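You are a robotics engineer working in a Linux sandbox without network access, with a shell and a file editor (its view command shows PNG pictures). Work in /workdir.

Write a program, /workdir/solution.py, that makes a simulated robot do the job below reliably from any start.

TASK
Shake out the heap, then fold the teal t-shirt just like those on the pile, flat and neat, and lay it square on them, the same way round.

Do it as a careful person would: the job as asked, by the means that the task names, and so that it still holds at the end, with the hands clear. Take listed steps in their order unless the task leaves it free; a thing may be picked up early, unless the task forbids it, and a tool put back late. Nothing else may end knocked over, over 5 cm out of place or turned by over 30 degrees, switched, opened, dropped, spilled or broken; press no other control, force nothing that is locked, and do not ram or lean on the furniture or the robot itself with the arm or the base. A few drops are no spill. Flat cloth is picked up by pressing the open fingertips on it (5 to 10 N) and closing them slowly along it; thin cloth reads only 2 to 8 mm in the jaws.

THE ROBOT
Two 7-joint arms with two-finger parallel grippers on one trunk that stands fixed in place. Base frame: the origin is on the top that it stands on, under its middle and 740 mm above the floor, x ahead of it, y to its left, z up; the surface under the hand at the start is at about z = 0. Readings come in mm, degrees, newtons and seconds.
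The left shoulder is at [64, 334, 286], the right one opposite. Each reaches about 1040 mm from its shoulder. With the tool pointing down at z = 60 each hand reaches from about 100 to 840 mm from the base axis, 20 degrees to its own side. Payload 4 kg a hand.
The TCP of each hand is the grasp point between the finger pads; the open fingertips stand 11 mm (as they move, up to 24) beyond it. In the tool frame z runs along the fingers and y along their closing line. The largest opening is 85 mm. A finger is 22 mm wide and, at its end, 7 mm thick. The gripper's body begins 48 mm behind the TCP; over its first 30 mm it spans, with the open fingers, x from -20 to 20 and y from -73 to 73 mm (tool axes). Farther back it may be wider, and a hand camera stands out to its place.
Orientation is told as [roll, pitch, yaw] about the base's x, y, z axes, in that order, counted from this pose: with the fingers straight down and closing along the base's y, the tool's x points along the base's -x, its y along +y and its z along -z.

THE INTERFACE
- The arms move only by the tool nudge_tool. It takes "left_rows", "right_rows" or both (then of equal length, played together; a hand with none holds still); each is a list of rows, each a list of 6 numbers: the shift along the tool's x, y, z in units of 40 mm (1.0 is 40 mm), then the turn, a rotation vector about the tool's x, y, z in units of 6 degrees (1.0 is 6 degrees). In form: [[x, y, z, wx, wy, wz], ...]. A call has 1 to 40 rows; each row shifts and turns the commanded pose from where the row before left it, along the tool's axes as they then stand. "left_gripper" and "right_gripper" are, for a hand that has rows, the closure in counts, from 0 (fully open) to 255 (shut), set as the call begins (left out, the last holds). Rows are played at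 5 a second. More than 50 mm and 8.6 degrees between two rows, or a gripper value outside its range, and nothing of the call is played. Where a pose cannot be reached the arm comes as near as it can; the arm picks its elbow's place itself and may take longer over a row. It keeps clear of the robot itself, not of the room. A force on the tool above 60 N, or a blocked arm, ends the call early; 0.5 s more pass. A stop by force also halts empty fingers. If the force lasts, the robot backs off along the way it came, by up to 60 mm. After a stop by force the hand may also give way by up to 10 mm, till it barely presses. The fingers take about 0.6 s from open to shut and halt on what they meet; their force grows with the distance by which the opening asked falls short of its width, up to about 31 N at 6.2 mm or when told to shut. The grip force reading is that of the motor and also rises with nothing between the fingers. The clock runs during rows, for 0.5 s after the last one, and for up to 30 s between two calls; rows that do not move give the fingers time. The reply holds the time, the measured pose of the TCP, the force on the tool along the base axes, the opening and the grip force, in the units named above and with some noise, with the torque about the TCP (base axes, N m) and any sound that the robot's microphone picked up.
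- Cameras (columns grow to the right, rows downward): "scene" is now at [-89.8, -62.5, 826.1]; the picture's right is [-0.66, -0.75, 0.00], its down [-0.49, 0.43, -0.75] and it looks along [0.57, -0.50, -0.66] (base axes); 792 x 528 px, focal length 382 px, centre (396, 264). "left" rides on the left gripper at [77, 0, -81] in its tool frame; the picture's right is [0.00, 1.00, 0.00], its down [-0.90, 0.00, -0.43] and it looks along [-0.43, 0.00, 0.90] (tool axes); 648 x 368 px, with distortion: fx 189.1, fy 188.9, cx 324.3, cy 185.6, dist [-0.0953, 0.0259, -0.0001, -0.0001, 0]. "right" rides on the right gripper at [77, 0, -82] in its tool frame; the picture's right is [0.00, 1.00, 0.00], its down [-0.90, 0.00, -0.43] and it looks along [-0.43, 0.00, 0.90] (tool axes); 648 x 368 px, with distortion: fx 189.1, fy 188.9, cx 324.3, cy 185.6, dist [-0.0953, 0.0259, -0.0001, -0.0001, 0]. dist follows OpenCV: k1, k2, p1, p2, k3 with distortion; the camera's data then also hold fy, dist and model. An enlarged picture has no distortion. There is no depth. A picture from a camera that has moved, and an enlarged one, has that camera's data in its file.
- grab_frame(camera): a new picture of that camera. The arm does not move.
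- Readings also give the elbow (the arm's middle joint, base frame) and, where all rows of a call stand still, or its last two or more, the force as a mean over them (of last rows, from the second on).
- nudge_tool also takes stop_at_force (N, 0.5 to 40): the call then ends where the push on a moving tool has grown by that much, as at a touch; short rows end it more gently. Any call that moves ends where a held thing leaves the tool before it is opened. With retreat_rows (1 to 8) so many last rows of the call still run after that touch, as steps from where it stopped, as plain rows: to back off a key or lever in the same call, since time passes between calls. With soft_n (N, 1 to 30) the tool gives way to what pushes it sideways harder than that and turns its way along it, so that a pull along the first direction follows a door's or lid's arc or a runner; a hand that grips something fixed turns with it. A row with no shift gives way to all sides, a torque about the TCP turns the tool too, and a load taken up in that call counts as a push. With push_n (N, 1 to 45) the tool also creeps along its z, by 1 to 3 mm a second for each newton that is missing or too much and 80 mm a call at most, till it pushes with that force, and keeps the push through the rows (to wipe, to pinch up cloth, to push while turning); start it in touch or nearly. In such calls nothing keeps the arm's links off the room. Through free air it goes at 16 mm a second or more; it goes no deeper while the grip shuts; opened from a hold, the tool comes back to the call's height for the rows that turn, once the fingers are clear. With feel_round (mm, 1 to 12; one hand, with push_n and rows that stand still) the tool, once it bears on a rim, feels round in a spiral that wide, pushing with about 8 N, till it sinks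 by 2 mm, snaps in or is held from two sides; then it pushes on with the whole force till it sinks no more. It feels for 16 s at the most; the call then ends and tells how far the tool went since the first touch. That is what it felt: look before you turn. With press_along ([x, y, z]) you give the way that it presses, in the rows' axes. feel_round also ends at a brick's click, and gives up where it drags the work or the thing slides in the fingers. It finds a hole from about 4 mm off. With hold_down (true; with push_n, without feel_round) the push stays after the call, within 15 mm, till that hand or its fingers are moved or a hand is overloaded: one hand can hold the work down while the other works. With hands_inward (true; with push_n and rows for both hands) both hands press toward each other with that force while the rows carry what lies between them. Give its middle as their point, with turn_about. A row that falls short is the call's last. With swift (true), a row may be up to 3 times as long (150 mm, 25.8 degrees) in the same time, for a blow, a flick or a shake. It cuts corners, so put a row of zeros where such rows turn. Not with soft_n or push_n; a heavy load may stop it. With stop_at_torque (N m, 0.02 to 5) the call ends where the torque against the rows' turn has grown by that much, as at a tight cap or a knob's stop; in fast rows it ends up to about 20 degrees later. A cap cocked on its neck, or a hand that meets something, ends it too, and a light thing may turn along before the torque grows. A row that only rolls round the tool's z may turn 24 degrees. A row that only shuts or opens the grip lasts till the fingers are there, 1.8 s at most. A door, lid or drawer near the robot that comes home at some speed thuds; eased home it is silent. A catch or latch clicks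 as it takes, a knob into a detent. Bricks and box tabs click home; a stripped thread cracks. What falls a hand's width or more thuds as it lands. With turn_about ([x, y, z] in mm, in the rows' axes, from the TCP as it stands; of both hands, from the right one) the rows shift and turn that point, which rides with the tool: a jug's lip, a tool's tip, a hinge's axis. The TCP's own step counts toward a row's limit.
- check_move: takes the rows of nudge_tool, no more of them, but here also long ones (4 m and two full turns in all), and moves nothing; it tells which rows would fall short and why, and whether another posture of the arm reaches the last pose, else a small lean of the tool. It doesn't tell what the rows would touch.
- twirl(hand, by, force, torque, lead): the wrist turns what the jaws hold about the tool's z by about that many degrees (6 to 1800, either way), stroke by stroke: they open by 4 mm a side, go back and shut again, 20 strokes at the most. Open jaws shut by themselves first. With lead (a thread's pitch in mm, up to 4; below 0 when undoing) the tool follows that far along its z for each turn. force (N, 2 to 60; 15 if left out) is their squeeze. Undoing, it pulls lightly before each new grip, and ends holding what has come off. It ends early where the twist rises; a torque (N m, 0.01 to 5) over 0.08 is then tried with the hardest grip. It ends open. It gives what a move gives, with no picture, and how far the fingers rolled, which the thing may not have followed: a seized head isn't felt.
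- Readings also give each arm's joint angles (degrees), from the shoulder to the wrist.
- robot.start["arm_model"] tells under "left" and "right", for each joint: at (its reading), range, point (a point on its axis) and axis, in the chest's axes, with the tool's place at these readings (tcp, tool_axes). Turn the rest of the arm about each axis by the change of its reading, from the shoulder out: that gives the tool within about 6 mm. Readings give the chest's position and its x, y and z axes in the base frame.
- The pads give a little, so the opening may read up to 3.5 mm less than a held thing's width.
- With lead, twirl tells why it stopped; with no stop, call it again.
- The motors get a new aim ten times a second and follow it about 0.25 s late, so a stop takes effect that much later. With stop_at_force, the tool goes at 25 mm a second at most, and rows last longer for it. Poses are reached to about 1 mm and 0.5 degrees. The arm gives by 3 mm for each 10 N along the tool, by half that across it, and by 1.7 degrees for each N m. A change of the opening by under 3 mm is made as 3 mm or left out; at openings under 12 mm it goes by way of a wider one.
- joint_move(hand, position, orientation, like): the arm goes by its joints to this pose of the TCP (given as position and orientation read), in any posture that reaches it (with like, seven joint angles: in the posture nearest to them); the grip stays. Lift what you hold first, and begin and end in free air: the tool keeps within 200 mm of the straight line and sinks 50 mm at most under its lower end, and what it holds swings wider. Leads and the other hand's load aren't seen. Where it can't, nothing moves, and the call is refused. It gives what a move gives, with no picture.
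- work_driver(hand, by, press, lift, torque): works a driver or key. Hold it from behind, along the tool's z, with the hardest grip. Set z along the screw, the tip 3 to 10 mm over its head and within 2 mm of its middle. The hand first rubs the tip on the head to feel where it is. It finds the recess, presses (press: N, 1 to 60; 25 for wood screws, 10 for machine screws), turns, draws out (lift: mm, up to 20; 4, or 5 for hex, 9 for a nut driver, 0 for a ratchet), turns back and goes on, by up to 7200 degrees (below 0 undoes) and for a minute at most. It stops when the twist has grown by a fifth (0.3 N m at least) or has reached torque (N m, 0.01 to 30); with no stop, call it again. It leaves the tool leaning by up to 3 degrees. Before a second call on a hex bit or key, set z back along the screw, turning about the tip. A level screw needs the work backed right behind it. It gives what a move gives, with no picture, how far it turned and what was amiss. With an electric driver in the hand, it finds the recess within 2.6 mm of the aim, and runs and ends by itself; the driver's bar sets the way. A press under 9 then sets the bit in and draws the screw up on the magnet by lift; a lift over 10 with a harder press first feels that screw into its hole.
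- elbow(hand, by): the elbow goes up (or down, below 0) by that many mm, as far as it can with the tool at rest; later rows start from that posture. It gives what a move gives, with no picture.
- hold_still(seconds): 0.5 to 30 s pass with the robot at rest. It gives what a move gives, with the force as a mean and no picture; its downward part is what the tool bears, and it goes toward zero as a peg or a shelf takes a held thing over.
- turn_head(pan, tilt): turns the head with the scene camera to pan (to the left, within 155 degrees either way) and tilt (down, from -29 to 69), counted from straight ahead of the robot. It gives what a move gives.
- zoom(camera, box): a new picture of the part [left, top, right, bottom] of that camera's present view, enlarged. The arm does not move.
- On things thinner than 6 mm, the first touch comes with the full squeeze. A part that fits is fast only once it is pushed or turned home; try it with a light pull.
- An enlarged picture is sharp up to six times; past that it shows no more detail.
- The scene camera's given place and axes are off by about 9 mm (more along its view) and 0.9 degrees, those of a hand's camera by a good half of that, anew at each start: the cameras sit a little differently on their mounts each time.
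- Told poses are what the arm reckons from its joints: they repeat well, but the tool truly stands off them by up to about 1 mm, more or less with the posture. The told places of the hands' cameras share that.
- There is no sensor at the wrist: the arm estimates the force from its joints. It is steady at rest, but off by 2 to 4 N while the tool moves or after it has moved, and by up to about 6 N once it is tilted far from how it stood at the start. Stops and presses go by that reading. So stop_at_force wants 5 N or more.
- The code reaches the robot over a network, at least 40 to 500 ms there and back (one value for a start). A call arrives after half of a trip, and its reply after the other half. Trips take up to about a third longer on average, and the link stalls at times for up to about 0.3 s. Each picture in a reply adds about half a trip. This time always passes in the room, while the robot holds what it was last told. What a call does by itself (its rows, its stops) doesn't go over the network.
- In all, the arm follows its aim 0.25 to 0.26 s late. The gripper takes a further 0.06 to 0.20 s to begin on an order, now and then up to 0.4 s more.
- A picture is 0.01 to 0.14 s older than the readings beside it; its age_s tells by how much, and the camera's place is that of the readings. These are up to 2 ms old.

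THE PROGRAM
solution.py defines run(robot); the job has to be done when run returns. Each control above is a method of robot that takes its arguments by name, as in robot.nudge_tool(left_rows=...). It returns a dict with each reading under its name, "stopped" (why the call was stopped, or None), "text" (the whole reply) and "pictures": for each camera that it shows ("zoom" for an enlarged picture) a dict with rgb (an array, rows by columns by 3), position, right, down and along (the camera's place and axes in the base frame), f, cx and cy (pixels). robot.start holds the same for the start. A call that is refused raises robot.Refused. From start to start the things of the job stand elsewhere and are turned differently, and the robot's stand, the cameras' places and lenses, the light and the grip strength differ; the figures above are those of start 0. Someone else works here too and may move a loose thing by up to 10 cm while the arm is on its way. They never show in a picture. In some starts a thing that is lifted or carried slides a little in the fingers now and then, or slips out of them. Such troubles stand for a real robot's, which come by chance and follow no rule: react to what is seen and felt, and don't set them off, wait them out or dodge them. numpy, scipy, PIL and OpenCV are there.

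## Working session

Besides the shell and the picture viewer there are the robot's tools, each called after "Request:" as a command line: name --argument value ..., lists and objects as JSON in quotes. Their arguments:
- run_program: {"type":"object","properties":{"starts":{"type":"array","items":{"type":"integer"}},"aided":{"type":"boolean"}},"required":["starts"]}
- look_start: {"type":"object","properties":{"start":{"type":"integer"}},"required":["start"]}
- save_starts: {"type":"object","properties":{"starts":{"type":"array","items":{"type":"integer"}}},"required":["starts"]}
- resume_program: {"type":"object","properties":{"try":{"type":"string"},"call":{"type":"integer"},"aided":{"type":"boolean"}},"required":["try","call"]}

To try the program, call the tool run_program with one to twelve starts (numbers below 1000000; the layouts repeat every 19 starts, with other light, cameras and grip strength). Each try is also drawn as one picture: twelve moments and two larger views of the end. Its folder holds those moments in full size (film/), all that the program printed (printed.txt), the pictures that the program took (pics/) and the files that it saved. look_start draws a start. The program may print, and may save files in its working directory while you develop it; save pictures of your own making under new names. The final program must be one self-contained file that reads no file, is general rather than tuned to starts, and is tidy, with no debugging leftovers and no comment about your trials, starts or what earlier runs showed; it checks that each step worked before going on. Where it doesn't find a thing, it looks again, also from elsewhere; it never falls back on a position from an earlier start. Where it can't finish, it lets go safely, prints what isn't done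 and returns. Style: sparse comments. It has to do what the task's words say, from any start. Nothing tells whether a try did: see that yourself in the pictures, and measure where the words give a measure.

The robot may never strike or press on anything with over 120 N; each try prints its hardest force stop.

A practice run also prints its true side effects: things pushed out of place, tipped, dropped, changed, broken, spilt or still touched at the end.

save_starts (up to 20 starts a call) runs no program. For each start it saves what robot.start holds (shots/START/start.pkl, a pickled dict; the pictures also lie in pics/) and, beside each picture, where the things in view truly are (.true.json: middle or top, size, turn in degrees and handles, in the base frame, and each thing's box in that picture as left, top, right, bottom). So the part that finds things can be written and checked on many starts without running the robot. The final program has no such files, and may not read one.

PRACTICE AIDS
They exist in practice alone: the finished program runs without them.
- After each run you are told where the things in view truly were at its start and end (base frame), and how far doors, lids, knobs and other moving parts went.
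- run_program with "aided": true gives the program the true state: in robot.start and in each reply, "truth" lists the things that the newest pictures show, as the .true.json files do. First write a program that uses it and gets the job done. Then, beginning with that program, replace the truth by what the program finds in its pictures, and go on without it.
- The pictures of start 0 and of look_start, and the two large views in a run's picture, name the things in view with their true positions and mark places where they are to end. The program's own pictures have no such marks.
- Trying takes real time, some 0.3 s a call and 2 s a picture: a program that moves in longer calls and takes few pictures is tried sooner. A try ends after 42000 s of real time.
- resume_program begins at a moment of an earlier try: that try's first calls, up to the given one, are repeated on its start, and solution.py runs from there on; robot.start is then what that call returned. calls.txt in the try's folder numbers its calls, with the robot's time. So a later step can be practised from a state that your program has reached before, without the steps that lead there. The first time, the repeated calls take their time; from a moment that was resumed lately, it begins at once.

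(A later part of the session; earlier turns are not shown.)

```bash
cd /workdir && cat src/c_see.py src/f_shape.py
```

```text
class Grid:
    """A square of the table seen from above; rows run along x, columns along y."""

    def __init__(self, middle, reach, cell):
        self.cell, self.origin = cell, np.asarray(middle, float)[:2] - reach
        self.n = int(2 * reach / cell)
        self.xy = self.origin + cell * np.moveaxis(np.indices((self.n, self.n)), 0, -1)

    def index(self, xy):
        return (xy[..., :2] - self.origin) / self.cell

    def read(self, image, xy, outside=None):
        mode = {"mode": "nearest"} if outside is None else {"cval": outside}
        return ndimage.map_coordinates(image, np.moveaxis(self.index(xy), -1, 0).reshape(2, -1), order=1, **mode).reshape(xy.shape[:-1])

    def outline(self, mask):
        curves = cv2.findContours(mask.astype(np.uint8), cv2.RETR_EXTERNAL, cv2.CHAIN_APPROX_NONE)[0]
        return self.origin + self.cell * max(curves, key=len)[:, 0, ::-1]

    def depth(self, mask):
        """Distance from the mask's edge, negative outside."""
        inside, outside = ndimage.distance_transform_edt(mask), ndimage.distance_transform_edt(~mask)
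        return self.cell * np.where(mask, inside - 0.5, 0.5 - outside)


class View:
    """A picture with its camera's place, corrected by the error of that camera's mount."""

    def __init__(self, picture, camera, mounts, balls):
        self.picture, self.camera, self.mounts, self.balls = picture, camera, mounts, balls
        self.rgb = np.ascontiguousarray(picture["rgb"]).astype(np.float32)
        self.lens = np.array([picture["f"], picture.get("fy", picture["f"])]), np.array([picture["cx"], picture["cy"]]) - 0.5

    def frame(self, error=None):
        error = self.mounts[self.camera] if error is None else error
        axes = unit([self.picture[k] for k in ("right", "down", "along")]).T
        return np.array(self.picture["position"], float) + axes @ error[:3], axes @ rotmat(error[3:])

    def project(self, points):
        eye, axes = self.frame()
        d = (points - eye) @ axes
        uv = d[..., :2] / np.maximum(d[..., 2:], 1e-3)
        if self.picture.get("dist") is not None:
            r2 = np.minimum((uv ** 2).sum(-1, keepdims=True), 9)
            uv = uv * (1 + self.picture["dist"][0] * r2 + self.picture["dist"][1] * r2 ** 2)
        return uv * self.lens[0] + self.lens[1]

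    def seen(self, points):
        """Which of the points are in the picture and not behind the robot."""
        uv, eye = self.project(points), self.frame()[0]
        shown = ((uv > 2) & (uv < np.array(self.rgb.shape[1::-1]) - 3)).all(-1)
        far = norm(points - eye)
        rays = (points - eye) / far[..., None]
        for ball in self.balls:
            d = norm(ball[:3] - eye)
            if d > ball[3]:
                along = rays @ (ball[:3] - eye)
                shown &= (along < math.sqrt(d * d - ball[3] ** 2)) | (along > far + ball[3])
        return shown

    def top(self, grid, z=0.0):
        """The picture as it would look on a plane at height z, and where that is seen."""
        points = at(grid.xy, z)
        uv = self.project(points).astype(np.float32)
        coarse = self.seen(points[::2, ::2]).astype(np.uint8)
        seen = cv2.erode(coarse.repeat(2, 0).repeat(2, 1)[:grid.n, :grid.n], np.ones((3, 3))) > 0
        return cv2.remap(self.rgb, uv[..., 0], uv[..., 1], cv2.INTER_LINEAR), seen


def tints(rgb):
    """Log ratios of green and of blue to red."""
    v = np.log(cv2.GaussianBlur(rgb, (0, 0), 0.7) + 4)
    return v[..., 1:] - v[..., :1]


def wood_tint(tint, where):
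    sample = tint[where]
    warm = sample[sample[:, 1] <= np.percentile(sample[:, 1], 50)]
    return np.median(warm, 0)


def is_wood(tint, wood):
    return (np.abs(tint - wood) < (0.15, 0.22)).all(-1)


def is_teal(tint, wood):
    t = tint - wood
    return (t[..., 0] > 0.52) & (t[..., 1] > 0.8) & (t[..., 1] > t[..., 0] + 0.08)


def find_table(views):
    """The table under the robot as a Room; a side beyond which no floor boards show is a wall."""
    grid = Grid((0, 0), 1250, 6.0)
    tops = [v.top(grid) for v in views]
    near = norm(grid.xy) < 330
    shades = [tints(rgb) for rgb, _ in tops]
    wood = wood_tint(np.array(shades), np.array([seen & near for _, seen in tops]))
    votes = sum(seen * np.where(is_wood(t, wood), 1.0, np.where(is_teal(t, wood), 0.0, -1.0)) for t, (_, seen) in zip(shades, tops))
    known = votes != 0
    points, votes = grid.xy[known], np.sign(votes[known])

    def fit(angle):
        axes = np.array([heading(angle), left_of(heading(angle))])
        local, ends = points @ axes.T, np.array([[-200.0, 200.0]] * 2)
        bins = np.arange(-1800, 1801, 3)
        for k in (0, 1, 0, 1):
            band = (local[:, 1 - k] > ends[1 - k, 0]) & (local[:, 1 - k] < ends[1 - k, 1])
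            total = np.r_[0, np.cumsum(np.histogram(local[band, k], bins, weights=votes[band])[0])]
            low, high = np.where(bins < 0, total, np.inf).argmin(), np.where(bins > 0, total, -np.inf).argmax()
            ends[k] = bins[low], bins[high]
        return total[high] - total[low], angle, axes, ends

    best = max((fit(a) for a in np.radians(np.arange(0, 90, 3))), key=lambda f: f[0])
    _, _, axes, ends = max((fit(best[1] + a) for a in np.radians(np.arange(-2.5, 2.6, 0.25))), key=lambda f: f[0])
    if np.diff(ends).min() < 450:
        raise Failed("the table top was not found")
    local, sides = grid.xy @ axes.T, []
    for k, end in np.ndindex(2, 2):
        beyond = (local[..., k] - ends[k, end]) * (2 * end - 1)
        strip = (beyond > 50) & (beyond < 250) & (local[..., 1 - k] > ends[1 - k, 0]) & (local[..., 1 - k] < ends[1 - k, 1])
        grain = []
        for rgb, seen in tops:
            grey = np.log(rgb.mean(-1) + 4)
            grain.append(np.abs(cv2.GaussianBlur(grey, (0, 0), 0.7) - cv2.GaussianBlur(grey, (0, 0), 2.5))[strip & seen])
        grain = np.concatenate(grain)
        sides.append((np.median(grain) if len(grain) > 200 else 0.0, axes[k] * (2 * end - 1), abs(ends[k, end])))
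    boards = max(s[0] for s in sides)
    return Room(ends.mean(1) @ axes, axes, np.diff(ends)[:, 0] / 2, [s[1:] for s in sides if s[0] < 0.35 * boards])


def grain_matches(a, b, grid):
    """Places where the grain of two top views agrees: point in a, point in b, weight matrix."""
    found, half, reach = [], 24, 20
    for i in range(half + reach, grid.n - half - reach, 30):
        for j in range(half + reach, grid.n - half - reach, 30):
            patch = np.s_[i - half:i + half + 1, j - half:j + half + 1]
            if a[1][patch].mean() < 0.9 or b[1][patch].mean() < 0.9:
                continue
            window = b[0][i - half - reach:i + half + reach + 1, j - half - reach:j + half + reach + 1]
            fit = cv2.matchTemplate(window, a[0][patch], cv2.TM_CCOEFF_NORMED)
            u, v = np.unravel_index(fit.argmax(), fit.shape)
            if fit[u, v] < 0.55 or min(u, v) < 2 or max(u, v) > 2 * reach - 2:
                continue
            du, dv = np.mgrid[-2:3, -2:3].reshape(2, -1)
            c = np.linalg.lstsq(np.stack([du * du / 2, du * dv, dv * dv / 2, du, dv, 1 + 0 * du], 1), fit[u + du, v + dv], rcond=None)[0]
            bend, ways = np.linalg.eigh(-np.array([[c[0], c[1]], [c[1], c[2]]]))
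            bend = np.maximum(bend - 0.004, 1e-5)
            shift = np.array([u, v]) - reach + np.clip(ways @ (ways.T @ c[3:5] / (bend + 0.004)), -1, 1)
            found.append((grid.xy[i, j], grid.xy[i, j] + grid.cell * shift, np.sqrt(bend / 0.1)[:, None] * ways.T))
    return found


def calibrate(views, room, mounts):
    """Finds the cameras' mount errors by making the table's grain agree between the views."""
    grid, names = Grid((200, 0), 750, 2.0), sorted(mounts)
    inside = room.inside(grid.xy) > 20
    spread = np.array([np.r_[[6.0] * 3, [0.011] * 3] * (1 if n == "scene" else 0.6) for n in names])
    for _ in range(2):
        tops = []
        for v in views:
            rgb, seen = v.top(grid)
            tint, good = tints(rgb), seen & inside
            if good.any():
                good &= cv2.erode(cv2.medianBlur(is_wood(tint, wood_tint(tint, good)).astype(np.uint8), 5), np.ones((9, 9))) > 0
            grey = np.log(rgb.mean(-1) + 4)
            tops.append(((cv2.GaussianBlur(grey, (0, 0), 1.0) - cv2.GaussianBlur(grey, (0, 0), 5.0)) * good, good))
        pairs = []
        for a, b in zip(*np.triu_indices(len(views), 1)):
            found = grain_matches(tops[a], tops[b], grid)
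            if len(found) >= 4:
                ends = [(views[k], (at([f[side] for f in found], 0) - views[k].frame()[0]) @ views[k].frame()[1]) for side, k in enumerate((a, b))]
                pairs.append((ends, np.array([f[2] for f in found])))
        if not pairs:
            return

        def misfit(x):
            errors, out = dict(zip(names, x.reshape(-1, 6) * spread)), [x]
            for ends, weight in pairs:
                hits = []
                for view, rays in ends:
                    eye, axes = view.frame(errors[view.camera])
                    rays = rays @ axes.T
                    hits.append(eye[:2] - eye[2] * rays[:, :2] / rays[:, 2:])
                out.append((weight @ (hits[0] - hits[1])[..., None]).ravel())
            return np.concatenate(out)

        x = (np.array([mounts[n] for n in names]) / spread).ravel()
        for loss in ("soft_l1", "cauchy"):
            x = optimize.least_squares(misfit, x, loss=loss, f_scale=1.0, max_nfev=25).x
        mounts.update(zip(names, x.reshape(-1, 6) * spread))


FINGER_BALLS = np.array([(0, s * y, z, r) for s in (-1, 1) for y, z, r in ((45, 0, 19), (50, -25, 24), (55, -50, 27), (20, 8, 19), (22, -20, 24), (15, -55, 36))], float)


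def robot_balls(arms, joints, camera):
    """Balls (x, y, z, radius) that cover the robot, as it may hide the table from a camera."""
    balls = list(fixed_balls(arms))
    for h, arm in arms.items():
        p, R, points, _ = arm.forward(joints[h])
        for a, b, r0, r1 in ((1, 3, 76, 76), (3, 5, 70, 66)):
            balls += [np.r_[points[a] * (1 - t) + points[b] * t, r0 * (1 - t) + r1 * t] for t in np.linspace(0, 1, 9)]
        if camera != h:
            balls += [np.r_[p + R @ b[:3], b[3] + 14] for b in np.array(Arm.TOOL_BALLS, float)]
        balls += [np.r_[p + R @ b[:3], b[3]] for b in FINGER_BALLS]
    return np.array(balls)


def disc(radius):
    n = 2 * int(radius) + 1
    return cv2.getStructuringElement(cv2.MORPH_ELLIPSE, (n, n))


def pile_cover(pile, view, grid, z):
    """The cells that the pile covers or hides in a view's plane at height z."""
    eye = view.frame()[0]
    corners = pile.world(np.array([8, 8, -pile.length - 8, -pile.length - 8]), np.array([1, -1, -1, 1]) * (pile.width / 2 + 8))
    points = np.vstack([eye[:2] + (corners - eye[:2]) * (eye[2] - z) / (eye[2] - h) for h in (0, pile.height)])
    hull = cv2.convexHull(grid.index(points)[:, ::-1].round().astype(np.int32))
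    return cv2.fillConvexPoly(np.zeros((grid.n, grid.n), np.uint8), hull, 1) > 0


class Sight:
    """A teal thing as it shows from above, on a plane at height z: the largest, or the one nearest to a point."""

    def __init__(self, view, wood, room, middle, z, near=None, reach=440, cell=2.0):
        self.view, self.z = view, z
        self.grid = grid = Grid(middle, reach, cell)
        self.rgb, seen = view.top(grid, z)
        tint = tints(self.rgb)
        free = room.inside(grid.xy) > -30
        covered = pile_cover(room.pile, view, grid, z) if room.pile and near is None else np.zeros_like(free)
        teal = cv2.morphologyEx((is_teal(tint, wood) & free & ~covered).astype(np.uint8), cv2.MORPH_OPEN, disc(1))
        if teal.sum() * cell ** 2 < 5000:
            raise LookupError
        teal = cv2.dilate(teal, disc(5 / cell)) & (tint - wood > (0.35, 0.5)).all(-1) & ~covered
        light = self.rgb.mean(-1)
        around = cv2.morphologyEx(teal, cv2.MORPH_CLOSE, disc(40 / cell)) > 0
        pale = around & seen & ~covered & (tint[..., 1] - wood[1] > 0.3) & (light > 1.6 * np.median(light[teal > 0]))
        cloth = cv2.morphologyEx(teal | pale, cv2.MORPH_CLOSE, disc(2))
        _, labels, stats, centres = cv2.connectedComponentsWithStats(cloth)
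        areas = stats[1:, cv2.CC_STAT_AREA] * cell ** 2
        merit = areas if near is None else -norm(centres[1:, ::-1] - grid.index(near)) - 1e4 * (areas < 5000)
        self.mask = ndimage.binary_fill_holes(labels == 1 + merit.argmax())
        self.ink = pale & self.mask
        self.unknown = ~self.mask & (covered | (~seen & ~is_wood(tint, wood)))
        self.depth = grid.depth(self.mask)
        self.outline = grid.outline(self.mask)
        self.area, self.inked = self.mask.sum() * cell ** 2, self.ink.sum() * cell ** 2
        self.middle = grid.xy[self.mask].mean(0)
        self.blind = grid.read(cv2.dilate(self.unknown.astype(np.float32), disc(3)), self.outline) > 0.5

    def inset(self, xy):
        return self.grid.read(self.depth, xy)

    def tips(self, radius=36, blunt=0.44):
        """Points that stick out of the outline: place, way into the cloth, and share of cloth around them."""
        k = disc(radius / self.grid.cell).astype(np.float32)
        sums = [self.grid.read(cv2.filter2D(self.mask * w.astype(np.float32), -1, k / k.sum()), self.outline)
                for w in (np.ones_like(self.depth), self.grid.xy[..., 0], self.grid.xy[..., 1])]
        share, inward = sums[0], unit(np.stack(sums[1:], -1) / sums[0][:, None] - self.outline)
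        lowest = ndimage.minimum_filter1d(share, int(radius / self.grid.cell) + 1, mode="wrap")
        return [(self.outline[i], inward[i], share[i]) for i in np.flatnonzero((share == lowest) & (share < blunt) & ~self.blind)]

    def corners(self, frame, side):
        """The outermost points of the hem and of the sleeve on one side, each with a place to pinch it (as u, v)."""
        local, found = frame.local(self.outline), []
        for direction, low, high in (((-0.7, side), -60, 130), ((0.3, side), 220, 440)):
            i = (local @ unit(direction) - 3 * np.abs(local[:, 0] - local[:, 0].clip(low, high))).argmax()
            cloth = self.grid.xy[self.mask & (norm(self.grid.xy - self.outline[i]) < 40)]
            found.append((local[i], local[i] + 19 * unit(frame.local(cloth.mean(0)) - local[i])))
        return found

    def grip(self, point, inward, inset):
        """The first place on a line through point that lies by inset within the cloth."""
        line = point + np.arange(-20, 60)[:, None] * inward
        return line[(self.inset(line) >= inset).argmax()]

    def fit(self, frame, points, scales=(30, 9)):
        """The frame near the given one in which the points (u, v) lie on the outline."""
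        x = np.r_[frame.world(230, 0), frame.angle]
        for scale in scales:
            x = optimize.least_squares(lambda x: self.inset(Frame(x[:2], x[2]).moved(-230).world(*points.T)), x,
                                       loss="arctan", f_scale=scale, x_scale=(1, 1, 0.005), max_nfev=30).x
        return Frame(x[:2], x[2]).moved(-230)

    def side(self, frame, side, low, high):
        """How far the outline lies out from the frame's middle line on one side, between u = low and high."""
        u, v = frame.local(self.outline).T
        there = (u > low) & (u < high) & (v * side > 0)
        return np.median(v[there] * side) if there.any() else 0.0


def as_stack(sight, height, angle=None):
    """The seen thing as a folded shirt; without an angle, its print is taken to lie away from the collar."""
    (x, y), (a, b), turn = cv2.minAreaRect(sight.outline.astype(np.float32))
    middle, turn = np.array([x, y]), np.radians(turn)
    if angle is None:
        angle = bearing(middle - sight.grid.xy[sight.ink].mean(0)) if sight.inked > 300 else turn + np.pi / 2 * (b > a)
    angle = turn + np.pi / 2 * np.round(wrap(angle - turn) / (np.pi / 2))
    for last in (False, False, True):
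        u, v = Frame(middle, angle).local(sight.outline).T
        lines = np.array([np.polyfit(u[side], v[side], 1) for side in ((np.abs(u) < 0.7 * u.max()) & (v * s > 0) for s in (1, -1))])
        angle += 0 if last else np.arctan(lines[:, 0].mean())
    fold, collar = np.median(u[(np.abs(v) < 0.7 * v.max()) & (u < 0)]), np.percentile(u, 99)
    stack = Stack(Frame(middle, angle).world(collar, lines[:, 1].mean()), angle, collar - fold, lines[0, 1] - lines[1, 1], height)
    stack.misfit, stack.stray = np.abs(stack.distance(sight.outline)).mean(), stack.distance(sight.outline).max()
    return stack


class Pattern:
    """The spread shirt's outline, laid where it agrees best with what is seen (u from the hem to the collar)."""

    EDGE = dense(mirrored(OUTLINE), 6.0)
    INWARD = -left_of(unit(np.gradient(EDGE, axis=0)))

    def __init__(self, sight):
        self.frame = sight.fit(self.rough(sight), self.EDGE, [9])
        points = self.frame.world(*self.EDGE.T)
        unseen = sight.blind[norm(points[:, None] - sight.outline).argmin(1)] & (sight.grid.read(sight.unknown.astype(np.float32), points) > 0.5)
        self.off = sight.inset(points) * ~unseen
        self.match = (np.abs(self.off) < 9).mean()
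        self.face_up = (self.frame.local(sight.grid.xy[sight.ink])[:, 0] < 250).sum() * sight.grid.cell ** 2 > 250

    def rough(self, sight):
        grid, small, found = Grid(sight.middle, 440, 6.0), Grid((0, 0), 300, 6.0), []
        depth = sight.inset(grid.xy)
        rim = np.stack(np.gradient(depth, grid.cell), -1) * np.exp(-0.5 * (depth / 7) ** 2)[..., None]
        image = np.dstack([rim, depth > 0]).astype(np.float32)
        for angle in np.radians(np.arange(0, 360, 4)):
            frame, kernel = Frame((0, 0), angle).moved(-230), np.zeros((small.n, small.n, 3), np.float32)
            cells = small.index(frame.world(*self.EDGE.T)).round().astype(np.int32)
            kernel[..., 2] = 0.15 * cv2.fillPoly(np.zeros((small.n, small.n), np.uint8), [cells[:, ::-1].copy()], 1)
            np.add.at(kernel, (*cells.T, slice(2)), Frame((0, 0), angle).world(*self.INWARD.T))
            score = cv2.matchTemplate(image, kernel, cv2.TM_CCORR)
            i = np.unravel_index(score.argmax(), score.shape)
            found.append((score[i], Frame(grid.xy[i] + 300, angle).moved(-230)))
        return max(found, key=lambda f: f[0])[1]

    def flaw(self, where=lambda u, v: u >= 0):
        """How far the seen outline is off the pattern at most."""
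        return np.abs(self.off[where(*self.EDGE.T)]).max()

    def untidiness(self):
        """The worst flaw as a share of what is bearable there; corners and sleeves get folded away."""
        u, v = np.abs(self.EDGE.T)
        bearable = np.select([u > 395, (u < 3) & (v < 110), (u > 60) & (u < 230)], [12, 18, 22], 38)
        return np.abs(self.off / bearable).max()
```

```bash
cd /workdir && cat dbg.py exp.py ed.py lg.sh seq.sh fin.py
```

```text
import pickle, time, sys, os, traceback
np.set_printoptions(precision=1,suppress=True,linewidth=170)
T0=time.time()
_LOG=open('log.txt','w')
_print=print
def log(*a): _print('%5.0f'%(time.time()-T0),*a,file=_LOG,flush=True)
class D: truth=None; n=0; calls=0
def shirt_truth():
    t=[t for t in D.truth or [] if t['name']=='teal t-shirt']
    return t[0] if t else None
_call=Rig.call
def call(self,name,**a):
    D.calls+=1
    try: r=_call(self,name,**a)
    except self.robot.Refused as e:
        log('  refused',name,str(e)[:200]); raise
    if r.get('truth'): D.truth=r['truth']
    if r.get('stopped'): log('  stopped',D.calls,name,r['stopped'])
    for l in str(r.get('text','')).split('\n'):
        if 'leant' in l: log('  LEANT',D.calls,l[:200])
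    return r
Rig.call=call
_play=Rig.play
def play(self,poses,jaws=None,**o):
    ok=_play(self,poses,jaws,**o)
    if not ok: log('  short',D.calls,[(h,(self.pose(h)[0]-poses[h][0][-1]).round()) for h in poses],[(h,self.now[h+'_position'],self.now[h+'_joint angles'],self.now[h+'_contact_force'],'free %.0f'%self.plan.clearance(h,self.balls(h))) for h in poses],'gap %.0f'%gap_between(self.balls('left'),self.balls('right')))
    return ok
Rig.play=play
_perform=Rig.perform
def perform(self,plan,*a,**o):
    log(' perform at call',D.calls,'t %.0f'%self.now['time_s'],'cost %.1f'%plan.cost,*['%s %s>%s a%s'%(h[0],s.tips[1].round(),s.tips[-3].round(),np.degrees(s.angles[1]-(s.keys[1].yaw,0,0)).round()) for h,s in plan.items()])
    pickle.dump({h:dict(tips=s.tips,angles=s.angles,way=s.way) for h,s in plan.items()},open('plan%03d.pkl'%D.calls,'wb'))
    ok=_perform(self,plan,*a,**o); log(' done',ok,'call',D.calls,'t %.0f'%self.now['time_s']); return ok
Rig.perform=perform
_jaws=Rig.jaws
def jaws(self,hands,opening,**o):
    before=[self.now[h+'_opening'] for h in hands]; F=[self.now[h+'_contact_force'][2] for h in hands]
    ok=_jaws(self,hands,opening,**o); log('  jaws',opening,before,'>',[self.now[h+'_opening'] for h in hands],'Fz',F,[self.now[h+'_contact_force'][2] for h in hands]); return ok
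Rig.jaws=jaws
_travel=Rig.travel
def travel(self,hand,goal):
    ok=_travel(self,hand,goal); off=np.degrees(np.abs(self.joints(hand)-goal).max())
    if not ok or off>8: log('  travel',hand,ok,'off %.0f'%off,np.degrees(self.joints(hand)).round(),np.degrees(goal).round())
    return ok
Rig.travel=travel
_look=Job.look
def look(self,points,z,pile=False,hands=HANDS):
    s=_look(self,points,z,pile,hands); D.n+=1
    t=shirt_truth()
    log('look',D.n,'call',D.calls,s.view.camera,'mid',s.middle,'area %.0f ink %.0f blind %.2f'%(s.area,s.inked,s.blind.mean()),'eye',s.view.frame()[0].round(), '' if not t else 'top %s open %s'%(t.get('top_z'),t.get('lies_open')))
    pic=dict(s.view.picture); pic['rgb']=np.array(pic['rgb'])
    pickle.dump(dict(pic=pic,cam=s.view.camera,mounts=dict(self.mounts),balls=s.view.balls,wood=self.wood[s.view.camera],z=z,mid=s.middle,pile=pile,truth=D.truth,call=D.calls,
                     room=room_data(self.plan.room)),open('look%02d.pkl'%D.n,'wb'))
    return s
Job.look=look
def room_data(r):
    p=r.pile
    return (r.middle,r.axes,r.half,r.walls),p and (p.origin,float(p.angle),p.length,p.width,p.height)
def save_state(job):
    pickle.dump(dict(room=room_data(job.plan.room),mounts=job.mounts,wood=job.wood,sites=[(c,s.origin,float(s.angle)) for c,s in job.sites],arm_model=job.rig.robot.start['arm_model']),open('state.pkl','wb'))
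def resumed(robot,folder):
    S=pickle.load(open('/workdir/runs/'+folder+'/state.pkl','rb'))
    robot.start=dict(robot.hold_still(seconds=0.5),arm_model=S['arm_model'])
    job=Job(robot); job.plan.room=Room(*S['room'][0]); job.plan.room.pile=Stack(*S['room'][1]); job.mounts.update(S['mounts']); job.wood=S['wood']
    job.sites=[(c,Frame(o,a)) for c,o,a in S['sites']]; save_state(job)
    return job
def variant():
    for i in range(100):
        try: os.close(os.open('/tmp/claim_%d'%i,os.O_CREAT|os.O_EXCL)); log('variant',i); return i
        except FileExistsError: pass
def guarded(f):
    def run(robot):
        try: f(robot)
        except Exception: log(traceback.format_exc()); _print('ERR',traceback.format_exc()[-300:])
    return run
def snap(job,point,name,r=330):
    v=np.asarray(point,float)-np.array([-100,0,826.])
    job.rig.call('turn_head',pan=float(np.degrees(bearing(v))),tilt=float(np.clip(np.degrees(np.arctan2(-v[2],norm(v[:2]))),-29,69)))
    px=int(382*r/norm(v))
    pic=job.rig.call('zoom',camera='scene',box=[396-px,max(264-px,0),396+px,min(264+px,528)])['pictures']['zoom']
    cv2.imwrite('snap_%s.png'%name,np.array(pic['rgb'])[:,:,::-1])

def traced(cls,name):
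    f=getattr(cls,name)
    def g(self,*a,**k):
        log('>',name,*[np.round(x) if isinstance(x,(np.ndarray,list)) and name!='rehang' else x for x in a if isinstance(x,(np.ndarray,list,bool,int,float))]); t=time.time()
        r=f(self,*a,**k)
        if r is False: log('<',name,'False %.0fs'%(time.time()-t))
        return r
    setattr(cls,name,g)
for n in ('foldable','trail','stretch','hang','turn_in','fold_sides','fold_hem','put_on_pile'): traced(Job,n)
_pat=Pattern.__init__
def pat(self,sight):
    _pat(self,sight); log(' pattern match %.2f untidy %.1f flaw %.0f collar %.0f sides %.0f %.0f up %s'%(self.match,self.untidiness(),self.flaw(),self.flaw(lambda u,v:u>400),self.flaw(lambda u,v:v>120),self.flaw(lambda u,v:v<-120),self.face_up),self.frame.world(210,0).round(),np.degrees(self.frame.angle).round())
Pattern.__init__=pat

def old_look(job,folder,k):
    L=pickle.load(open('/workdir/runs/%s/look%02d.pkl'%(folder,k),'rb'))
    s=Sight(View(L['pic'],L['cam'],L['mounts'],L['balls']),L['wood'],job.plan.room,L['mid'],L['z'],L['mid'] if L['pile'] else None)
    s.truth=[t for t in L['truth'] if t['name']=='teal t-shirt']
    return s
def at_packet(robot,folder,k):
    job=resumed(robot,folder); job.plan.room.pile=as_stack(old_look(job,folder,k+1),PILE_HEIGHT); job.find_pile=lambda:None
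    job.sight=s=old_look(job,folder,k); t=s.truth[0]
    return job,as_stack(s,35,bearing(np.array(t['neck'])-t['centre']))
def hang_report(job,name,pic=True):
    rig=job.rig; a,b=rig.tip('left'),rig.tip('right'); mid=(a+b)/2
    snap(job,mid-min(110,mid[2]-40)*UP,name,190); t=shirt_truth()
    if not t: return
    F=Frame(mid[:2],bearing(a-b)-np.pi/2); o=np.array(t['own_corners']+[t['neck']])
    _print(name,'z%.0f'%mid[2],'hem,sleeves,neck (u v dz)',np.c_[F.local(o),o[:,2]-mid[2]].round().astype(int).tolist(),'gap %.0f'%norm(o[0]-o[1]),'open',[rig.now[h+'_opening'] for h in HANDS])
def end_report(job):
    p=job.plan.room.pile
    s=job.look(ring(p.middle,150),58,True); t=shirt_truth()
    T=max([t for t in D.truth if 'folded' in t['name']],key=lambda t:t['centre'][2],default=None)
    F=Frame(T['centre'][:2],np.radians(T['yaw']+90)) if T else Frame(p.middle,p.angle); o=np.array(t['own_corners']+[t['neck']])
    _print('END corners',F.local(np.array(t['corners'])).round().astype(int).tolist(),'hem,sleeves,neck',np.c_[F.local(o),o[:,2]].round().astype(int).tolist(),'gap %.0f'%norm(o[0]-o[1]),'top',t['top_z'])
    cv2.imwrite('snap_top.png',np.array(s.view.picture['rgb'])[:,:,::-1])
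    snap(job,at(p.middle,50),'zend',170)
@guarded
def run(robot):
    V=variant()
    job,packet=at_packet(robot,'031_start161',15); rig=job.rig
    span,tau,P['drag']=((115,14,70),(125,28,35))[V]
    pile=job.plan.room.pile
    goal=pile.fold.moved((pile.length - packet.length) / 2 + 14)
    plan=job.connect([(0, *turning_over(pair, packet.fold, goal, pile.height, span)) for pair in PAIRS] * 2, 230)
    for h,s in plan.items():
        side=np.sign(packet.fold.local(s.tips[1])[1]); sign=np.sign(np.cos(s.angles[1,0]-s.keys[1].yaw))
        s.angles[:,1]=sign*side*np.radians(8); s.angles[3:,1]+=sign*side*np.radians(tau)
        R=attitude(s.angles[0]); s.way[0]=job.plan.arms[h].follow(s.way[0],np.tile(s.tips[0]-finger_offset(R),(5,1)),np.tile(R,(5,1,1)))[0][-1]
    _print('span',span,[np.degrees(s.angles[:,1]).round().astype(int).tolist() for s in plan.values()],job.plan.foresee(plan,{h:s.way[0] for h,s in plan.items()},None))
    rig.pinch(plan,44); rig.follow(plan.part(2,-5)); hang_report(job,'2')
    rig.follow(plan.part(-5,-4)); hang_report(job,'3')
    rig.follow(plan.part(-4,-2)); rig.let_go(plan); end_report(job)
import re
def sub(f,a,b):
    f='/workdir/src/'+f; s=open(f).read(); assert s.count(a)==1,(f,a,s.count(a)); open(f,'w').write(s.replace(a,b))
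def between(f,a,b,new):
    f='/workdir/src/'+f; s=open(f).read(); assert s.count(a)==1,(f,a,s.count(a)); i=s.index(a); j=s.index(b,i+1) if b else len(s); open(f,'w').write(s[:i]+new+s[j:])
#!/bin/bash
for d in "$@"; do echo "== $d"; sed 's/np.float64//g;s/array//g' $d/log.txt | cut -c1-260; done
#!/bin/bash
for d in "$@"; do echo "== ${d#runs/} $(grep -m1 ' P ' $d/log.txt | tr -d "',{}" | sed 's/ *[0-9]* P//;s/ ok.*//' | cut -c1-170)"
grep -E "try edge|> (trail|stretch|turn_in|fold_hem|put_on)|pattern|done False|< |stopped|short|LEANT|refused" $d/log.txt | sed -E 's/^ *[0-9]+ +//; s/pattern match ([0-9.]+) untidy ([0-9.]+).*up (.).*/[m\1 u\2 \3]/; s/try edge (-?[0-9]) flip (.).*/e\1\2/; s/^> ([a-z_]+).*/\1/; s/^(short|stopped|refused|LEANT).*/\1!/; s/^< ([a-z_]+) False.*/x/; s/done False.*/FAIL/' | tr '\n' ' '; echo; done
from offl import *
import sys
def report(d,f=None):
    f=f or sorted(glob.glob(d+'/look*.pkl'))[-1]
    L=pickle.load(open(f,'rb')); T=L['truth']
    t=[t for t in T if t['name']=='teal t-shirt'][0]
    x,y,a=pickle.load(open('/workdir/piles.pkl','rb'))[0][int(d.split('start')[1])%19]
    F=Frame((x,y),np.radians(a)); c=F.local(np.array(t['corners'])); o=np.array(t['own_corners'])
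    print(d[5:],'corners',c.round().astype(int).tolist(),'hem',np.c_[F.local(o[:2]),o[:2,2]].round().astype(int).tolist(),'neck',F.local(np.array(t['neck'])).round(),'top',t['top_z'],'mid',F.local(np.array(t['centre'])).round())
    return T
if __name__=='__main__':
    for d in sys.argv[1:]:
        if os.path.exists(d+'/snap_end.png'): T=report(d)
```

```bash
cd /workdir && cat src/b_plan.py
```

```text
class Frame:
    """A place and a direction u on the table (or a batch of them); v runs to the left of u."""

    def __init__(self, origin, angle):
        self.origin, self.angle = np.asarray(origin, float), np.asarray(angle, float)

    def __getitem__(self, i):
        return Frame(self.origin[i], self.angle[i])

    def world(self, u, v):
        d = heading(self.angle)
        return self.origin + np.asarray(u)[..., None] * d + np.asarray(v)[..., None] * left_of(d)

    def local(self, xy):
        d, offset = heading(self.angle), xy[..., :2] - self.origin
        return np.stack([dot(offset, d), dot(offset, left_of(d))], -1)

    def moved(self, u=0.0, v=0.0, turn=0.0):
        return Frame(self.world(u, v), self.angle + turn)

    def key(self, u, v, z, *how):
        """A key that holds an edge which runs along v."""
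        return Key(at(self.world(u, v), z), self.angle + np.pi / 2, *how)


class Stack(Frame):
    """A folded shirt or a pile: the origin is the middle of the collar end, u points away from the fold."""

    def __init__(self, origin, angle, length, width, height):
        super().__init__(origin, angle)
        self.length, self.width, self.height = length, width, height
        self.middle, self.fold = self.world(-length / 2, 0), self.moved(-length)

    def distance(self, xy):
        d = np.abs(self.local(xy) + (self.length / 2, 0)) - (self.length / 2, self.width / 2)
        return norm(np.maximum(d, 0)) + np.minimum(d.max(-1), 0)


class Room:
    """The table top, the walls along it and the pile on it."""

    def __init__(self, middle, axes, half, walls):
        self.middle, self.axes, self.half, self.walls = middle, axes, half, walls
        self.pile = None

    def inside(self, xy):
        return (self.half - np.abs((xy[..., :2] - self.middle) @ self.axes.T)).min(-1)

    def from_wall(self, xy):
        d = np.full(xy.shape[:-1], 1e3)
        for normal, offset in self.walls:
            d = np.minimum(d, offset - xy[..., :2] @ normal)
        return d

    def from_pile(self, xy):
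        return np.full(xy.shape[:-1], 1e3) if self.pile is None else self.pile.distance(xy)


FINGER_TIP = 24.0
FINGER_HALF = 11.0
HAND_CAMERA, FREE_VIEW = np.array([77.0, 0.0, -81.0]), np.array([-0.14, 0.0, 0.99])
JOINT_WEIGHTS = np.array([1.5, 1.5, 1.0, 1.0, 0.6, 0.6, 0.5])
TUCKED = np.radians([[0, 0, 135, 0, 50], [0, 0, 132, 0, 55], [0, 0, 30, 90, 100], [0, 0, 30, -90, 100]])
WALL_MARGINS = np.array([12, 20, 28, 35, 28, 20] + [15] * 10)
PINCH, SET_DOWN, LOOSE, FREE = (12, 35, 9), (20, 50, 30), (45, 85, 60), (150, 85, 60)


def finger_offset(R):
    """From the TCP to where the shut fingertips touch, which is near their lowest corner."""
    tilt = R[..., 2, :1]
    return FINGER_TIP * R[..., 2] - FINGER_HALF * np.abs(tilt) * UP - 8 * np.clip(tilt / 0.3, -1, 1) * R[..., 0] * (1, 1, 0)


class Key:
    """A point of the fingertips' way, with the heading of the edge that they hold.

    play bounds the hand's turn, lean and roll there in degrees; without it the hand goes over from the keys around.
    With a twist, the lean is counted from the lean of the pinch plus that many degrees.
    """

    def __init__(self, tip, yaw, play=None, speed=230.0, twist=np.nan):
        self.tip, self.yaw, self.play, self.speed, self.twist = np.asarray(tip, float), yaw, play, speed, twist


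class Stroke:
    """Fingertip points with their attitudes, the lean of the pinch, and the joints' way through them."""

    def __init__(self, keys, angles, lean, way, cost, fault):
        self.keys, self.angles, self.lean, self.way, self.cost, self.fault = keys, angles, lean, way, cost, fault
        self.tips = np.array([k.tip for k in keys])


def steps(counts):
    """Weights of the keys along a way with counts[i] even steps from key i to key i + 1."""
    s = np.concatenate([[0.0]] + [i + np.arange(1, n + 1) / n for i, n in enumerate(counts)])
    return np.maximum(1 - np.abs(s[:, None] - np.arange(len(counts) + 1)), 0)


def knot_weights(keys):
    """Share of each key with play in the attitude at every key, and those plays."""
    knots = [i for i, k in enumerate(keys) if k.play is not None]
    weights = np.array([np.interp(range(len(keys)), knots, e) for e in np.eye(len(knots))]).T
    return weights, np.radians([keys[i].play for i in knots]), knots


class Search:
    """A population of attitudes for one hand's keys."""

    SIZE, ELITE = 120, 10

    def __init__(self, planner, hand, keys, counts, partner, begin):
        self.planner, self.hand, self.keys, self.begin = planner, hand, keys, begin
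        self.tips, self.yaws = np.array([k.tip for k in keys]), np.unwrap([k.yaw for k in keys])
        self.steps = steps(counts)
        self.blend, self.play, knots = knot_weights(keys)
        self.best, rng = None, planner.rng
        guess = planner.easy_lean(hand, self.tips[knots], self.yaws[knots], partner if partner is None else partner[knots])
        self.twists = np.radians([keys[i].twist for i in knots])
        self.tied = ~np.isnan(self.twists)
        guess[0, 1] = np.r_[guess[0, 1], (guess[:, 1] - self.twists)[self.tied]].mean()
        guess[self.tied, 1] = 0
        spread = rng.uniform(0.05, 0.6, (self.SIZE, 1, 1))
        self.x = np.clip(guess / np.maximum(self.play, 1e-6), -1, 1) + spread * rng.normal(size=(self.SIZE,) + self.play.shape)
        self.swivel, self.flips = rng.normal(0, 0.45, self.SIZE), rng.random((self.SIZE, 2)) < (0.5, 0.12)
        self.noise = 0.22

    def advance(self, others):
        arm, rng = self.planner.arms[self.hand], self.planner.rng
        self.x = self.x.clip(-1, 1)
        offsets = self.x * self.play
        lean = offsets[:, :1, 1].copy()
        if self.begin:
            q, first, lean[:] = self.begin
            flipped = self.flips[:, 0] = abs(wrap(first[0] - self.yaws[0])) > np.pi / 2
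            offsets[:, 0] = wrap(first[0] - self.yaws[0] - np.pi * flipped), *first[1:] * (-1 if flipped else 1)
        offsets[:, self.tied, 1] += lean + self.twists[self.tied]
        sign = np.where(self.flips[:, :1], -1.0, 1.0)
        angles = self.blend @ offsets
        angles = np.stack([angles[..., 0] + self.yaws + np.pi * self.flips[:, :1], sign * angles[..., 1], sign * angles[..., 2]], -1)
        R = attitude(self.steps @ angles)
        p = self.steps @ self.tips - finger_offset(R)
        q, short = (np.tile(q, (self.SIZE, 1)), np.zeros(self.SIZE)) if self.begin else arm.inverse(p[:, 0], R[:, 0], self.swivel, self.flips[:, 1])
        way, miss = arm.follow(q, p, R)
        fault, tight = self.planner.judge(self.hand, way, miss, others)
        fault[:, 0] = 0 if self.begin else fault[:, 0] + np.maximum(short - 2, 0) / 4
        local = 6 * fault + 2 * (fault > 0) + tight + 0.2 * way[..., 2] ** 2 + 0.08 * way[..., 4] ** 2
        own = (self.x ** 2 * np.sqrt(self.play)).sum(-1) * 0.4
        cost = 0.5 * (local.max(-1) + local.mean(-1)) + own.mean(-1) + 0.05 * np.abs(np.diff(offsets, axis=1)).sum((-1, -2))
        order = np.argsort(cost)
        i = order[0]
        self.best = Stroke(self.keys, angles[i], lean[i, 0], way[i], cost[i], fault[i].max())
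        self.balls = arm.balls(way[i])
        share = self.steps @ self.blend
        near = local @ (share / share.sum(0)) + own + 0.1 * cost[:, None]
        pick = rng.choice(order[:self.ELITE], self.SIZE)
        pick[0] = i
        mixed = np.argsort(near, 0)[rng.integers(0, self.ELITE, near.shape), np.arange(near.shape[1])]
        parents = np.where(np.arange(self.SIZE)[:, None] % 2, mixed, pick[:, None])
        noise = self.noise * rng.uniform(0.2, 1.6, self.SIZE) * (np.arange(self.SIZE) > 0)
        self.x = self.x[parents, np.arange(near.shape[1])] + noise[:, None, None] * rng.normal(size=self.x.shape)
        self.swivel = self.swivel[pick] + noise * rng.normal(size=self.SIZE)
        self.flips = self.flips[pick] ^ (rng.random(self.flips.shape) < noise[:, None] * (0.8, 0.2))
        self.noise *= 0.85


class Plan(dict):
    """The strokes of the hands that take part."""

    @property
    def cost(self):
        return sum(s.cost for s in self.values())

    @property
    def fault(self):
        return max(s.fault for s in self.values())

    def part(self, *ends):
        return Plan({h: Stroke(s.keys[slice(*ends)], s.angles[slice(*ends)], s.lean, s.way, s.cost, s.fault) for h, s in self.items()})


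class Planner:
    def __init__(self, start):
        chest = np.array(start["chest position"], float)
        self.arms = {h: Arm(start["arm_model"][h], chest) for h in HANDS}
        self.room = None
        self.rng = np.random.default_rng(0)

    def from_robot(self, xy):
        """Distance on the table from the robot's three feet."""
        bases = [norm(xy[..., :2] - arm.shoulder[:2]) - 50 for arm in self.arms.values()]
        return np.min(bases + [segment_distance(xy[..., :2], *POST_FOOT) - 36], 0)

    def clearance(self, hand, balls):
        r = Arm.RADII
        free = [(segment_distance(balls, *POST) - r - 40).min(-1), (norm(balls - HEAD) - r - 140).min(-1)]
        for h, arm in self.arms.items():
            d = balls - arm.shoulder.astype(np.float32)
            d[..., 2] = np.maximum(d[..., 2], 0)
            free.append((norm(d) - r - 62 - np.minimum(d[..., 2], 70) / 4)[..., 4 if h == hand else 0:].min(-1))
        free.append(gap_between(balls[..., 7:, :], balls[..., :3, :], r[7:], r[:3]))
        if self.room:
            floor = np.where(self.room.from_pile(balls) < r / 2, self.room.pile.height if self.room.pile else 0.0, 0.0)
            above = np.maximum(balls[..., 2] - floor, -self.room.inside(balls)) - r
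            free += [above[..., :-1].min(-1), (self.room.from_wall(balls) - r - WALL_MARGINS).min(-1)]
            if self.room.pile:
                tip = balls[..., -1, :] + 0.6 * (balls[..., -1, :] - balls[..., 10, :])
                free.append(3 * np.maximum(self.room.from_pile(tip) - 40, tip[..., 2] - self.room.pile.height))
        return np.min(free, 0)

    def judge(self, hand, way, miss, others=None):
        """Fault (0 where the arm can be) and discomfort along joint ways (..., n, 7)."""
        arm = self.arms[hand]
        balls = arm.balls(way)
        slack, free = arm.slack(way), self.clearance(hand, balls)
        if others is not None:
            free = np.minimum(free, gap_between(balls, others) - 6)
        straight = np.degrees(np.abs(way[..., 3]))
        jump = np.degrees(np.abs(np.diff(way, axis=-2, prepend=way[..., :1, :])).max(-1))
        fault = (np.maximum(1.5 - slack, 0) + np.maximum(-free, 0) / 4 + np.maximum(miss - 15, 0) / 4
                 + np.maximum(14 - straight, 0) / 2 + np.maximum(jump - 45, 0) / 4)
        return fault, np.minimum(excess(10 - slack, 10) + excess(25 - free, 25) + excess(32 - straight, 20), 4)

    def easy_lean(self, hand, tips, yaws, partner):
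        """Turn, lean and roll that bring the wrist to where the arm is at ease."""
        offset = tips[:, :2] - self.arms[hand].shoulder[:2]
        r, height = norm(offset), tips[:, 2] + 334 - self.arms[hand].shoulder[2]
        lean = np.radians(np.arange(0, 91, 5))[:, None]
        fits = np.hypot(r - 334 * np.sin(lean), height - 334 * (1 - np.cos(lean))) < 670 + 40 * np.sin(lean)
        inward = np.where(fits.any(0), np.sin(lean[fits.argmax(0), 0]), 1) - np.maximum(310 - r, 0) / 334
        shift = -inward[:, None] * unit(offset)
        if partner is not None:
            apart = tips[:, :2] - partner[:, :2]
            shift = shift + unit(apart) * np.maximum(230 - norm(apart), 0)[:, None] / 668
        d = heading(yaws)
        return np.arcsin(np.stack([0 * r, dot(shift, d), -dot(shift, left_of(d))], -1).clip(-1, 1))

    def solve(self, goals, begin=None, still=None, rounds=5):
        """Attitudes for the keys of one or both hands. begin: their joints, attitudes and pinch leans now; still: balls to keep off."""
        tips = {h: np.array([k.tip for k in keys]) for h, keys in goals.items()}
        turns = [np.abs(np.diff(np.unwrap([k.yaw for k in keys]))) * 170 for keys in goals.values()]
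        counts = np.ceil(np.max([norm(np.diff(t, axis=0)) for t in tips.values()] + turns, 0) / 60).astype(int).clip(2)
        searches = {h: Search(self, h, keys, counts, tips.get(OTHER[h]), begin and begin[h]) for h, keys in goals.items()}
        for turn in range(2 * rounds):
            for h, search in searches.items():
                other = searches.get(OTHER[h])
                search.advance(other.balls if other and other.best else still)
            plan = Plan({h: s.best for h, s in searches.items()})
            if (turn >= rounds - 1 and plan.fault == 0) or (turn >= 2 and plan.fault > 60 / turn):
                break
        return plan

    def foresee(self, plan, joints, still):
        """The fault of a plan if it is begun at these joints."""
        ways = {}
        for h, s in plan.items():
            along = steps([8] * (len(s.keys) - 1))
            R = attitude(along @ s.angles)
            ways[h] = self.arms[h].follow(joints[h], along @ s.tips - finger_offset(R), R)
        balls = {h: self.arms[h].balls(way) for h, (way, _) in ways.items()}
        return max(self.judge(h, *ways[h], balls.get(OTHER[h], still))[0][1:].max() for h in plan)

    def strain(self, goals):
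        """A quick guess at how hard batches of keys are to reach."""
        total, lines = 0.0, []
        for h, keys in goals.items():
            along = steps([2] * (len(keys) - 1))
            blend, play, _ = knot_weights(keys)
            play = np.degrees(along @ blend @ play)
            tips = along @ np.stack(np.broadcast_arrays(*[k.tip for k in keys]), -2)
            yaws = np.stack(np.broadcast_arrays(*[k.yaw for k in keys]), -1) @ along.T
            xy, shoulder = tips[..., :2], self.arms[h].shoulder[:2]
            r, way = norm(xy - shoulder), bearing(xy - shoulder)
            give = np.hypot(play[:, 1] * np.cos(way - yaws), play[:, 2] * np.sin(way - yaws))
            post = np.stack([-0.21 * (tips[..., 2] + 300), 0 * r], -1)
            cost = (excess(np.hypot(r, tips[..., 2] + 48) - 670, 50 + 3.5 * give) + excess(310 - r, 50 + 2.5 * give)
                    + excess(140 - segment_distance(xy, post, 0 * post), 40 + give) + excess(130 - segment_distance(post, shoulder, xy), 110)
                    + excess(190 - norm(xy - self.arms[OTHER[h]].shoulder[:2]), 70) + excess(110 - self.room.from_wall(xy), 50)
                    + excess(np.degrees(np.abs(np.unwrap(way))) - 165, 25))
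            total = total + cost.max(-1)
            lines.append((xy, shoulder, xy - 150 * unit(xy - shoulder)))
        if len(lines) == 2:
            apart = np.minimum(*[segment_distance(a[0], b[1], b[2]) for a, b in (lines, lines[::-1])])
            crossed = np.all([dot(left_of(a[0] - a[1]), b[0] - a[1]) * dot(left_of(a[0] - a[1]), b[1] - a[1]) < 0 for a, b in (lines, lines[::-1])], 0)
            total = total + excess(170 - np.where(crossed, -apart, apart), 110).max(-1)
        return total

    def route(self, hand, q, goal, others, floor=150.0):
        """Postures that lead from joints q to goal through free air, or None."""
        arm, along, best = self.arms[hand], steps([12] * 3), None
        ends = arm.forward(np.stack([q, goal]))[0]
        vias = (q + np.array([[1], [2]]) / 3 * (goal - q))[None]
        for size, spread in ((1, 0.0), (60, 0.3), (200, 0.6), (80, 0.3), (80, 0.15), (80, 0.1), (80, 0.05)):
            vias = np.tile(vias, (size, 1, 1))
            spread = spread * self.rng.uniform(0.2, 1.2, (size, 1, 1))
            if size > 100:
                vias[60:] = q + self.rng.uniform((-0.1, 0.8), (0.2, 1.1), (size - 60, 2))[..., None] * (goal - q)
                vias[60:, :, 1:6], spread[60:] = self.rng.choice(TUCKED, (size - 60, 1)), spread[60:] ** 2 / 6
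            noise = self.rng.normal(size=(size, 1, 7)) + 0.6 * self.rng.normal(size=(size, 2, 7))
            vias = np.clip(vias + spread * noise, arm.low + 0.1, arm.high - 0.1)
            way = along @ np.concatenate([np.tile(q, (size, 1, 1)), vias, np.tile(goal, (size, 1, 1))], 1)
            fault, tight = (c[:, 2:-1].max(-1) for c in self.judge(hand, way, 0, others))
            p = arm.forward(way)[0]
            lowest = np.minimum(floor, np.min([e[2] + 0.7 * norm(p - e) for e in ends], 0) - 3)
            fault = fault + np.maximum(np.maximum(lowest - p[..., 2], p[..., 2] - 1200), 0).max(-1) / 4
            cost = 10 * fault + 3 * (fault > 0) + tight + 0.3 * norm(np.diff(way, axis=1)).sum(-1)
            i = cost.argmin()
            if best is None or cost[i] < best[0]:
                best = cost[i], fault[i], tight[i], way[i], p[i], vias[i:i + 1]
            _, fault, tight, way, p, vias = best
            if fault == 0 and tight < 1:
                break
        if fault > 0.5:
            return None
        stops = [0]
        for j in range(2, len(way)):
            i = stops[-1]
            bowed = np.abs(way[i:j + 1] - np.linspace(way[i], way[j], j - i + 1)).max() > 0.02
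            if bowed or segment_distance(p[i:j], p[i], p[j]).max() > 70 or p[i:j, 2].min() < min(p[i, 2], p[j, 2]) - 20:
                stops.append(j - 1)
        return way[stops[1:] + [-1]]

    def postures(self, hand, p, angles):
        """Joints for a batch of tool poses, with their balls and their cost."""
        arm = self.arms[hand]
        q, miss = arm.inverse(p, attitude(angles), self.rng.normal(0, 0.3, len(p)))
        fault, tight = self.judge(hand, q[:, None], 5 * miss[:, None])
        return q, arm.balls(q), (50 * (fault > 0) + fault + 2 * tight)[:, 0] + 0.3 * (q[:, 2] ** 2 + q[:, 4] ** 2) + excess(np.abs(q[:, 6]) - 2, 1)

    def aside(self, hand, q, others, sight=None, must=False):
        """A posture near q that keeps off the balls others and out of a sight (eye, points)."""
        n, arm = 500, self.arms[hand]
        p = at(arm.shoulder[:2] + heading(self.rng.uniform(-3, 3, n)) * self.rng.uniform(280, 480, (n, 1)), self.rng.uniform(230, 480, n))
        options, balls, cost = self.postures(hand, p, self.rng.normal(0, (9, 0.15, 0.15), (n, 3)))
        if not must and arm.forward(q)[0][2] > 90:
            options, balls, cost = np.vstack([options, q]), np.vstack([balls, arm.balls(q)[None]]), np.r_[cost, 0]
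        cost = cost + 0.5 * norm((options - q) * JOINT_WEIGHTS) + 3 * excess(60 - gap_between(balls[:, None], others).min(-1), 40)
        if sight:
            cost = cost + 30 * hidden(balls, Arm.RADII + 35, *sight)
        return options[cost.argmin()]

    def viewpoint(self, hand, q, points):
        """Cost and posture for a look from above at the points with the hand's camera, and the camera's place."""
        n, target = 700, points.mean(0)
        angles = self.rng.normal(0, (9, 0.17, 0.17), (n, 3))
        R = attitude(angles)
        ray, far = R @ FREE_VIEW, self.rng.uniform(520, 640, n)
        eye = target - far[:, None] * ray
        options, balls, cost = self.postures(hand, eye - R @ HAND_CAMERA, angles)
        fixed = fixed_balls(self.arms)
        across = (points - eye[:, None]) @ R
        cut = (np.abs(np.arctan2(-across[..., 0], across[..., 2]) - 0.14) > 0.46).mean(-1)
        covered = hidden(balls[:, :7], Arm.RADII[:7] + 20, eye, points) + hidden(fixed[:, :3], fixed[:, 3], eye, points) + cut
        cost = cost + 30 * covered + (norm(ray[:, :2]) / 0.2) ** 2 + 0.3 * norm((options - q) * JOINT_WEIGHTS)
        i = cost.argmin()
        return cost[i], options[i], eye[i]


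def fixed_balls(arms):
    """Balls (x, y, z, radius) that cover the post and the arms' bases."""
    balls = [np.r_[POST[0] + t * (POST[1] - POST[0]), 32] for t in np.linspace(0, 0.8, 18)]
    balls += [np.r_[x, 0, 10, 42] for x in (-55, -15, 25, 50)]
    return np.array(balls + [np.r_[arm.shoulder[:2], z, 58] for arm in arms.values() for z in np.linspace(0, 230, 7)])


def hidden(balls, radii, eye, points):
    """Share of the points that the balls hide from the eye."""
    d = segment_distance(balls[..., :, None, :], eye[..., None, None, :], points)
    return (d < radii[:, None]).any(-2).mean(-1)
```

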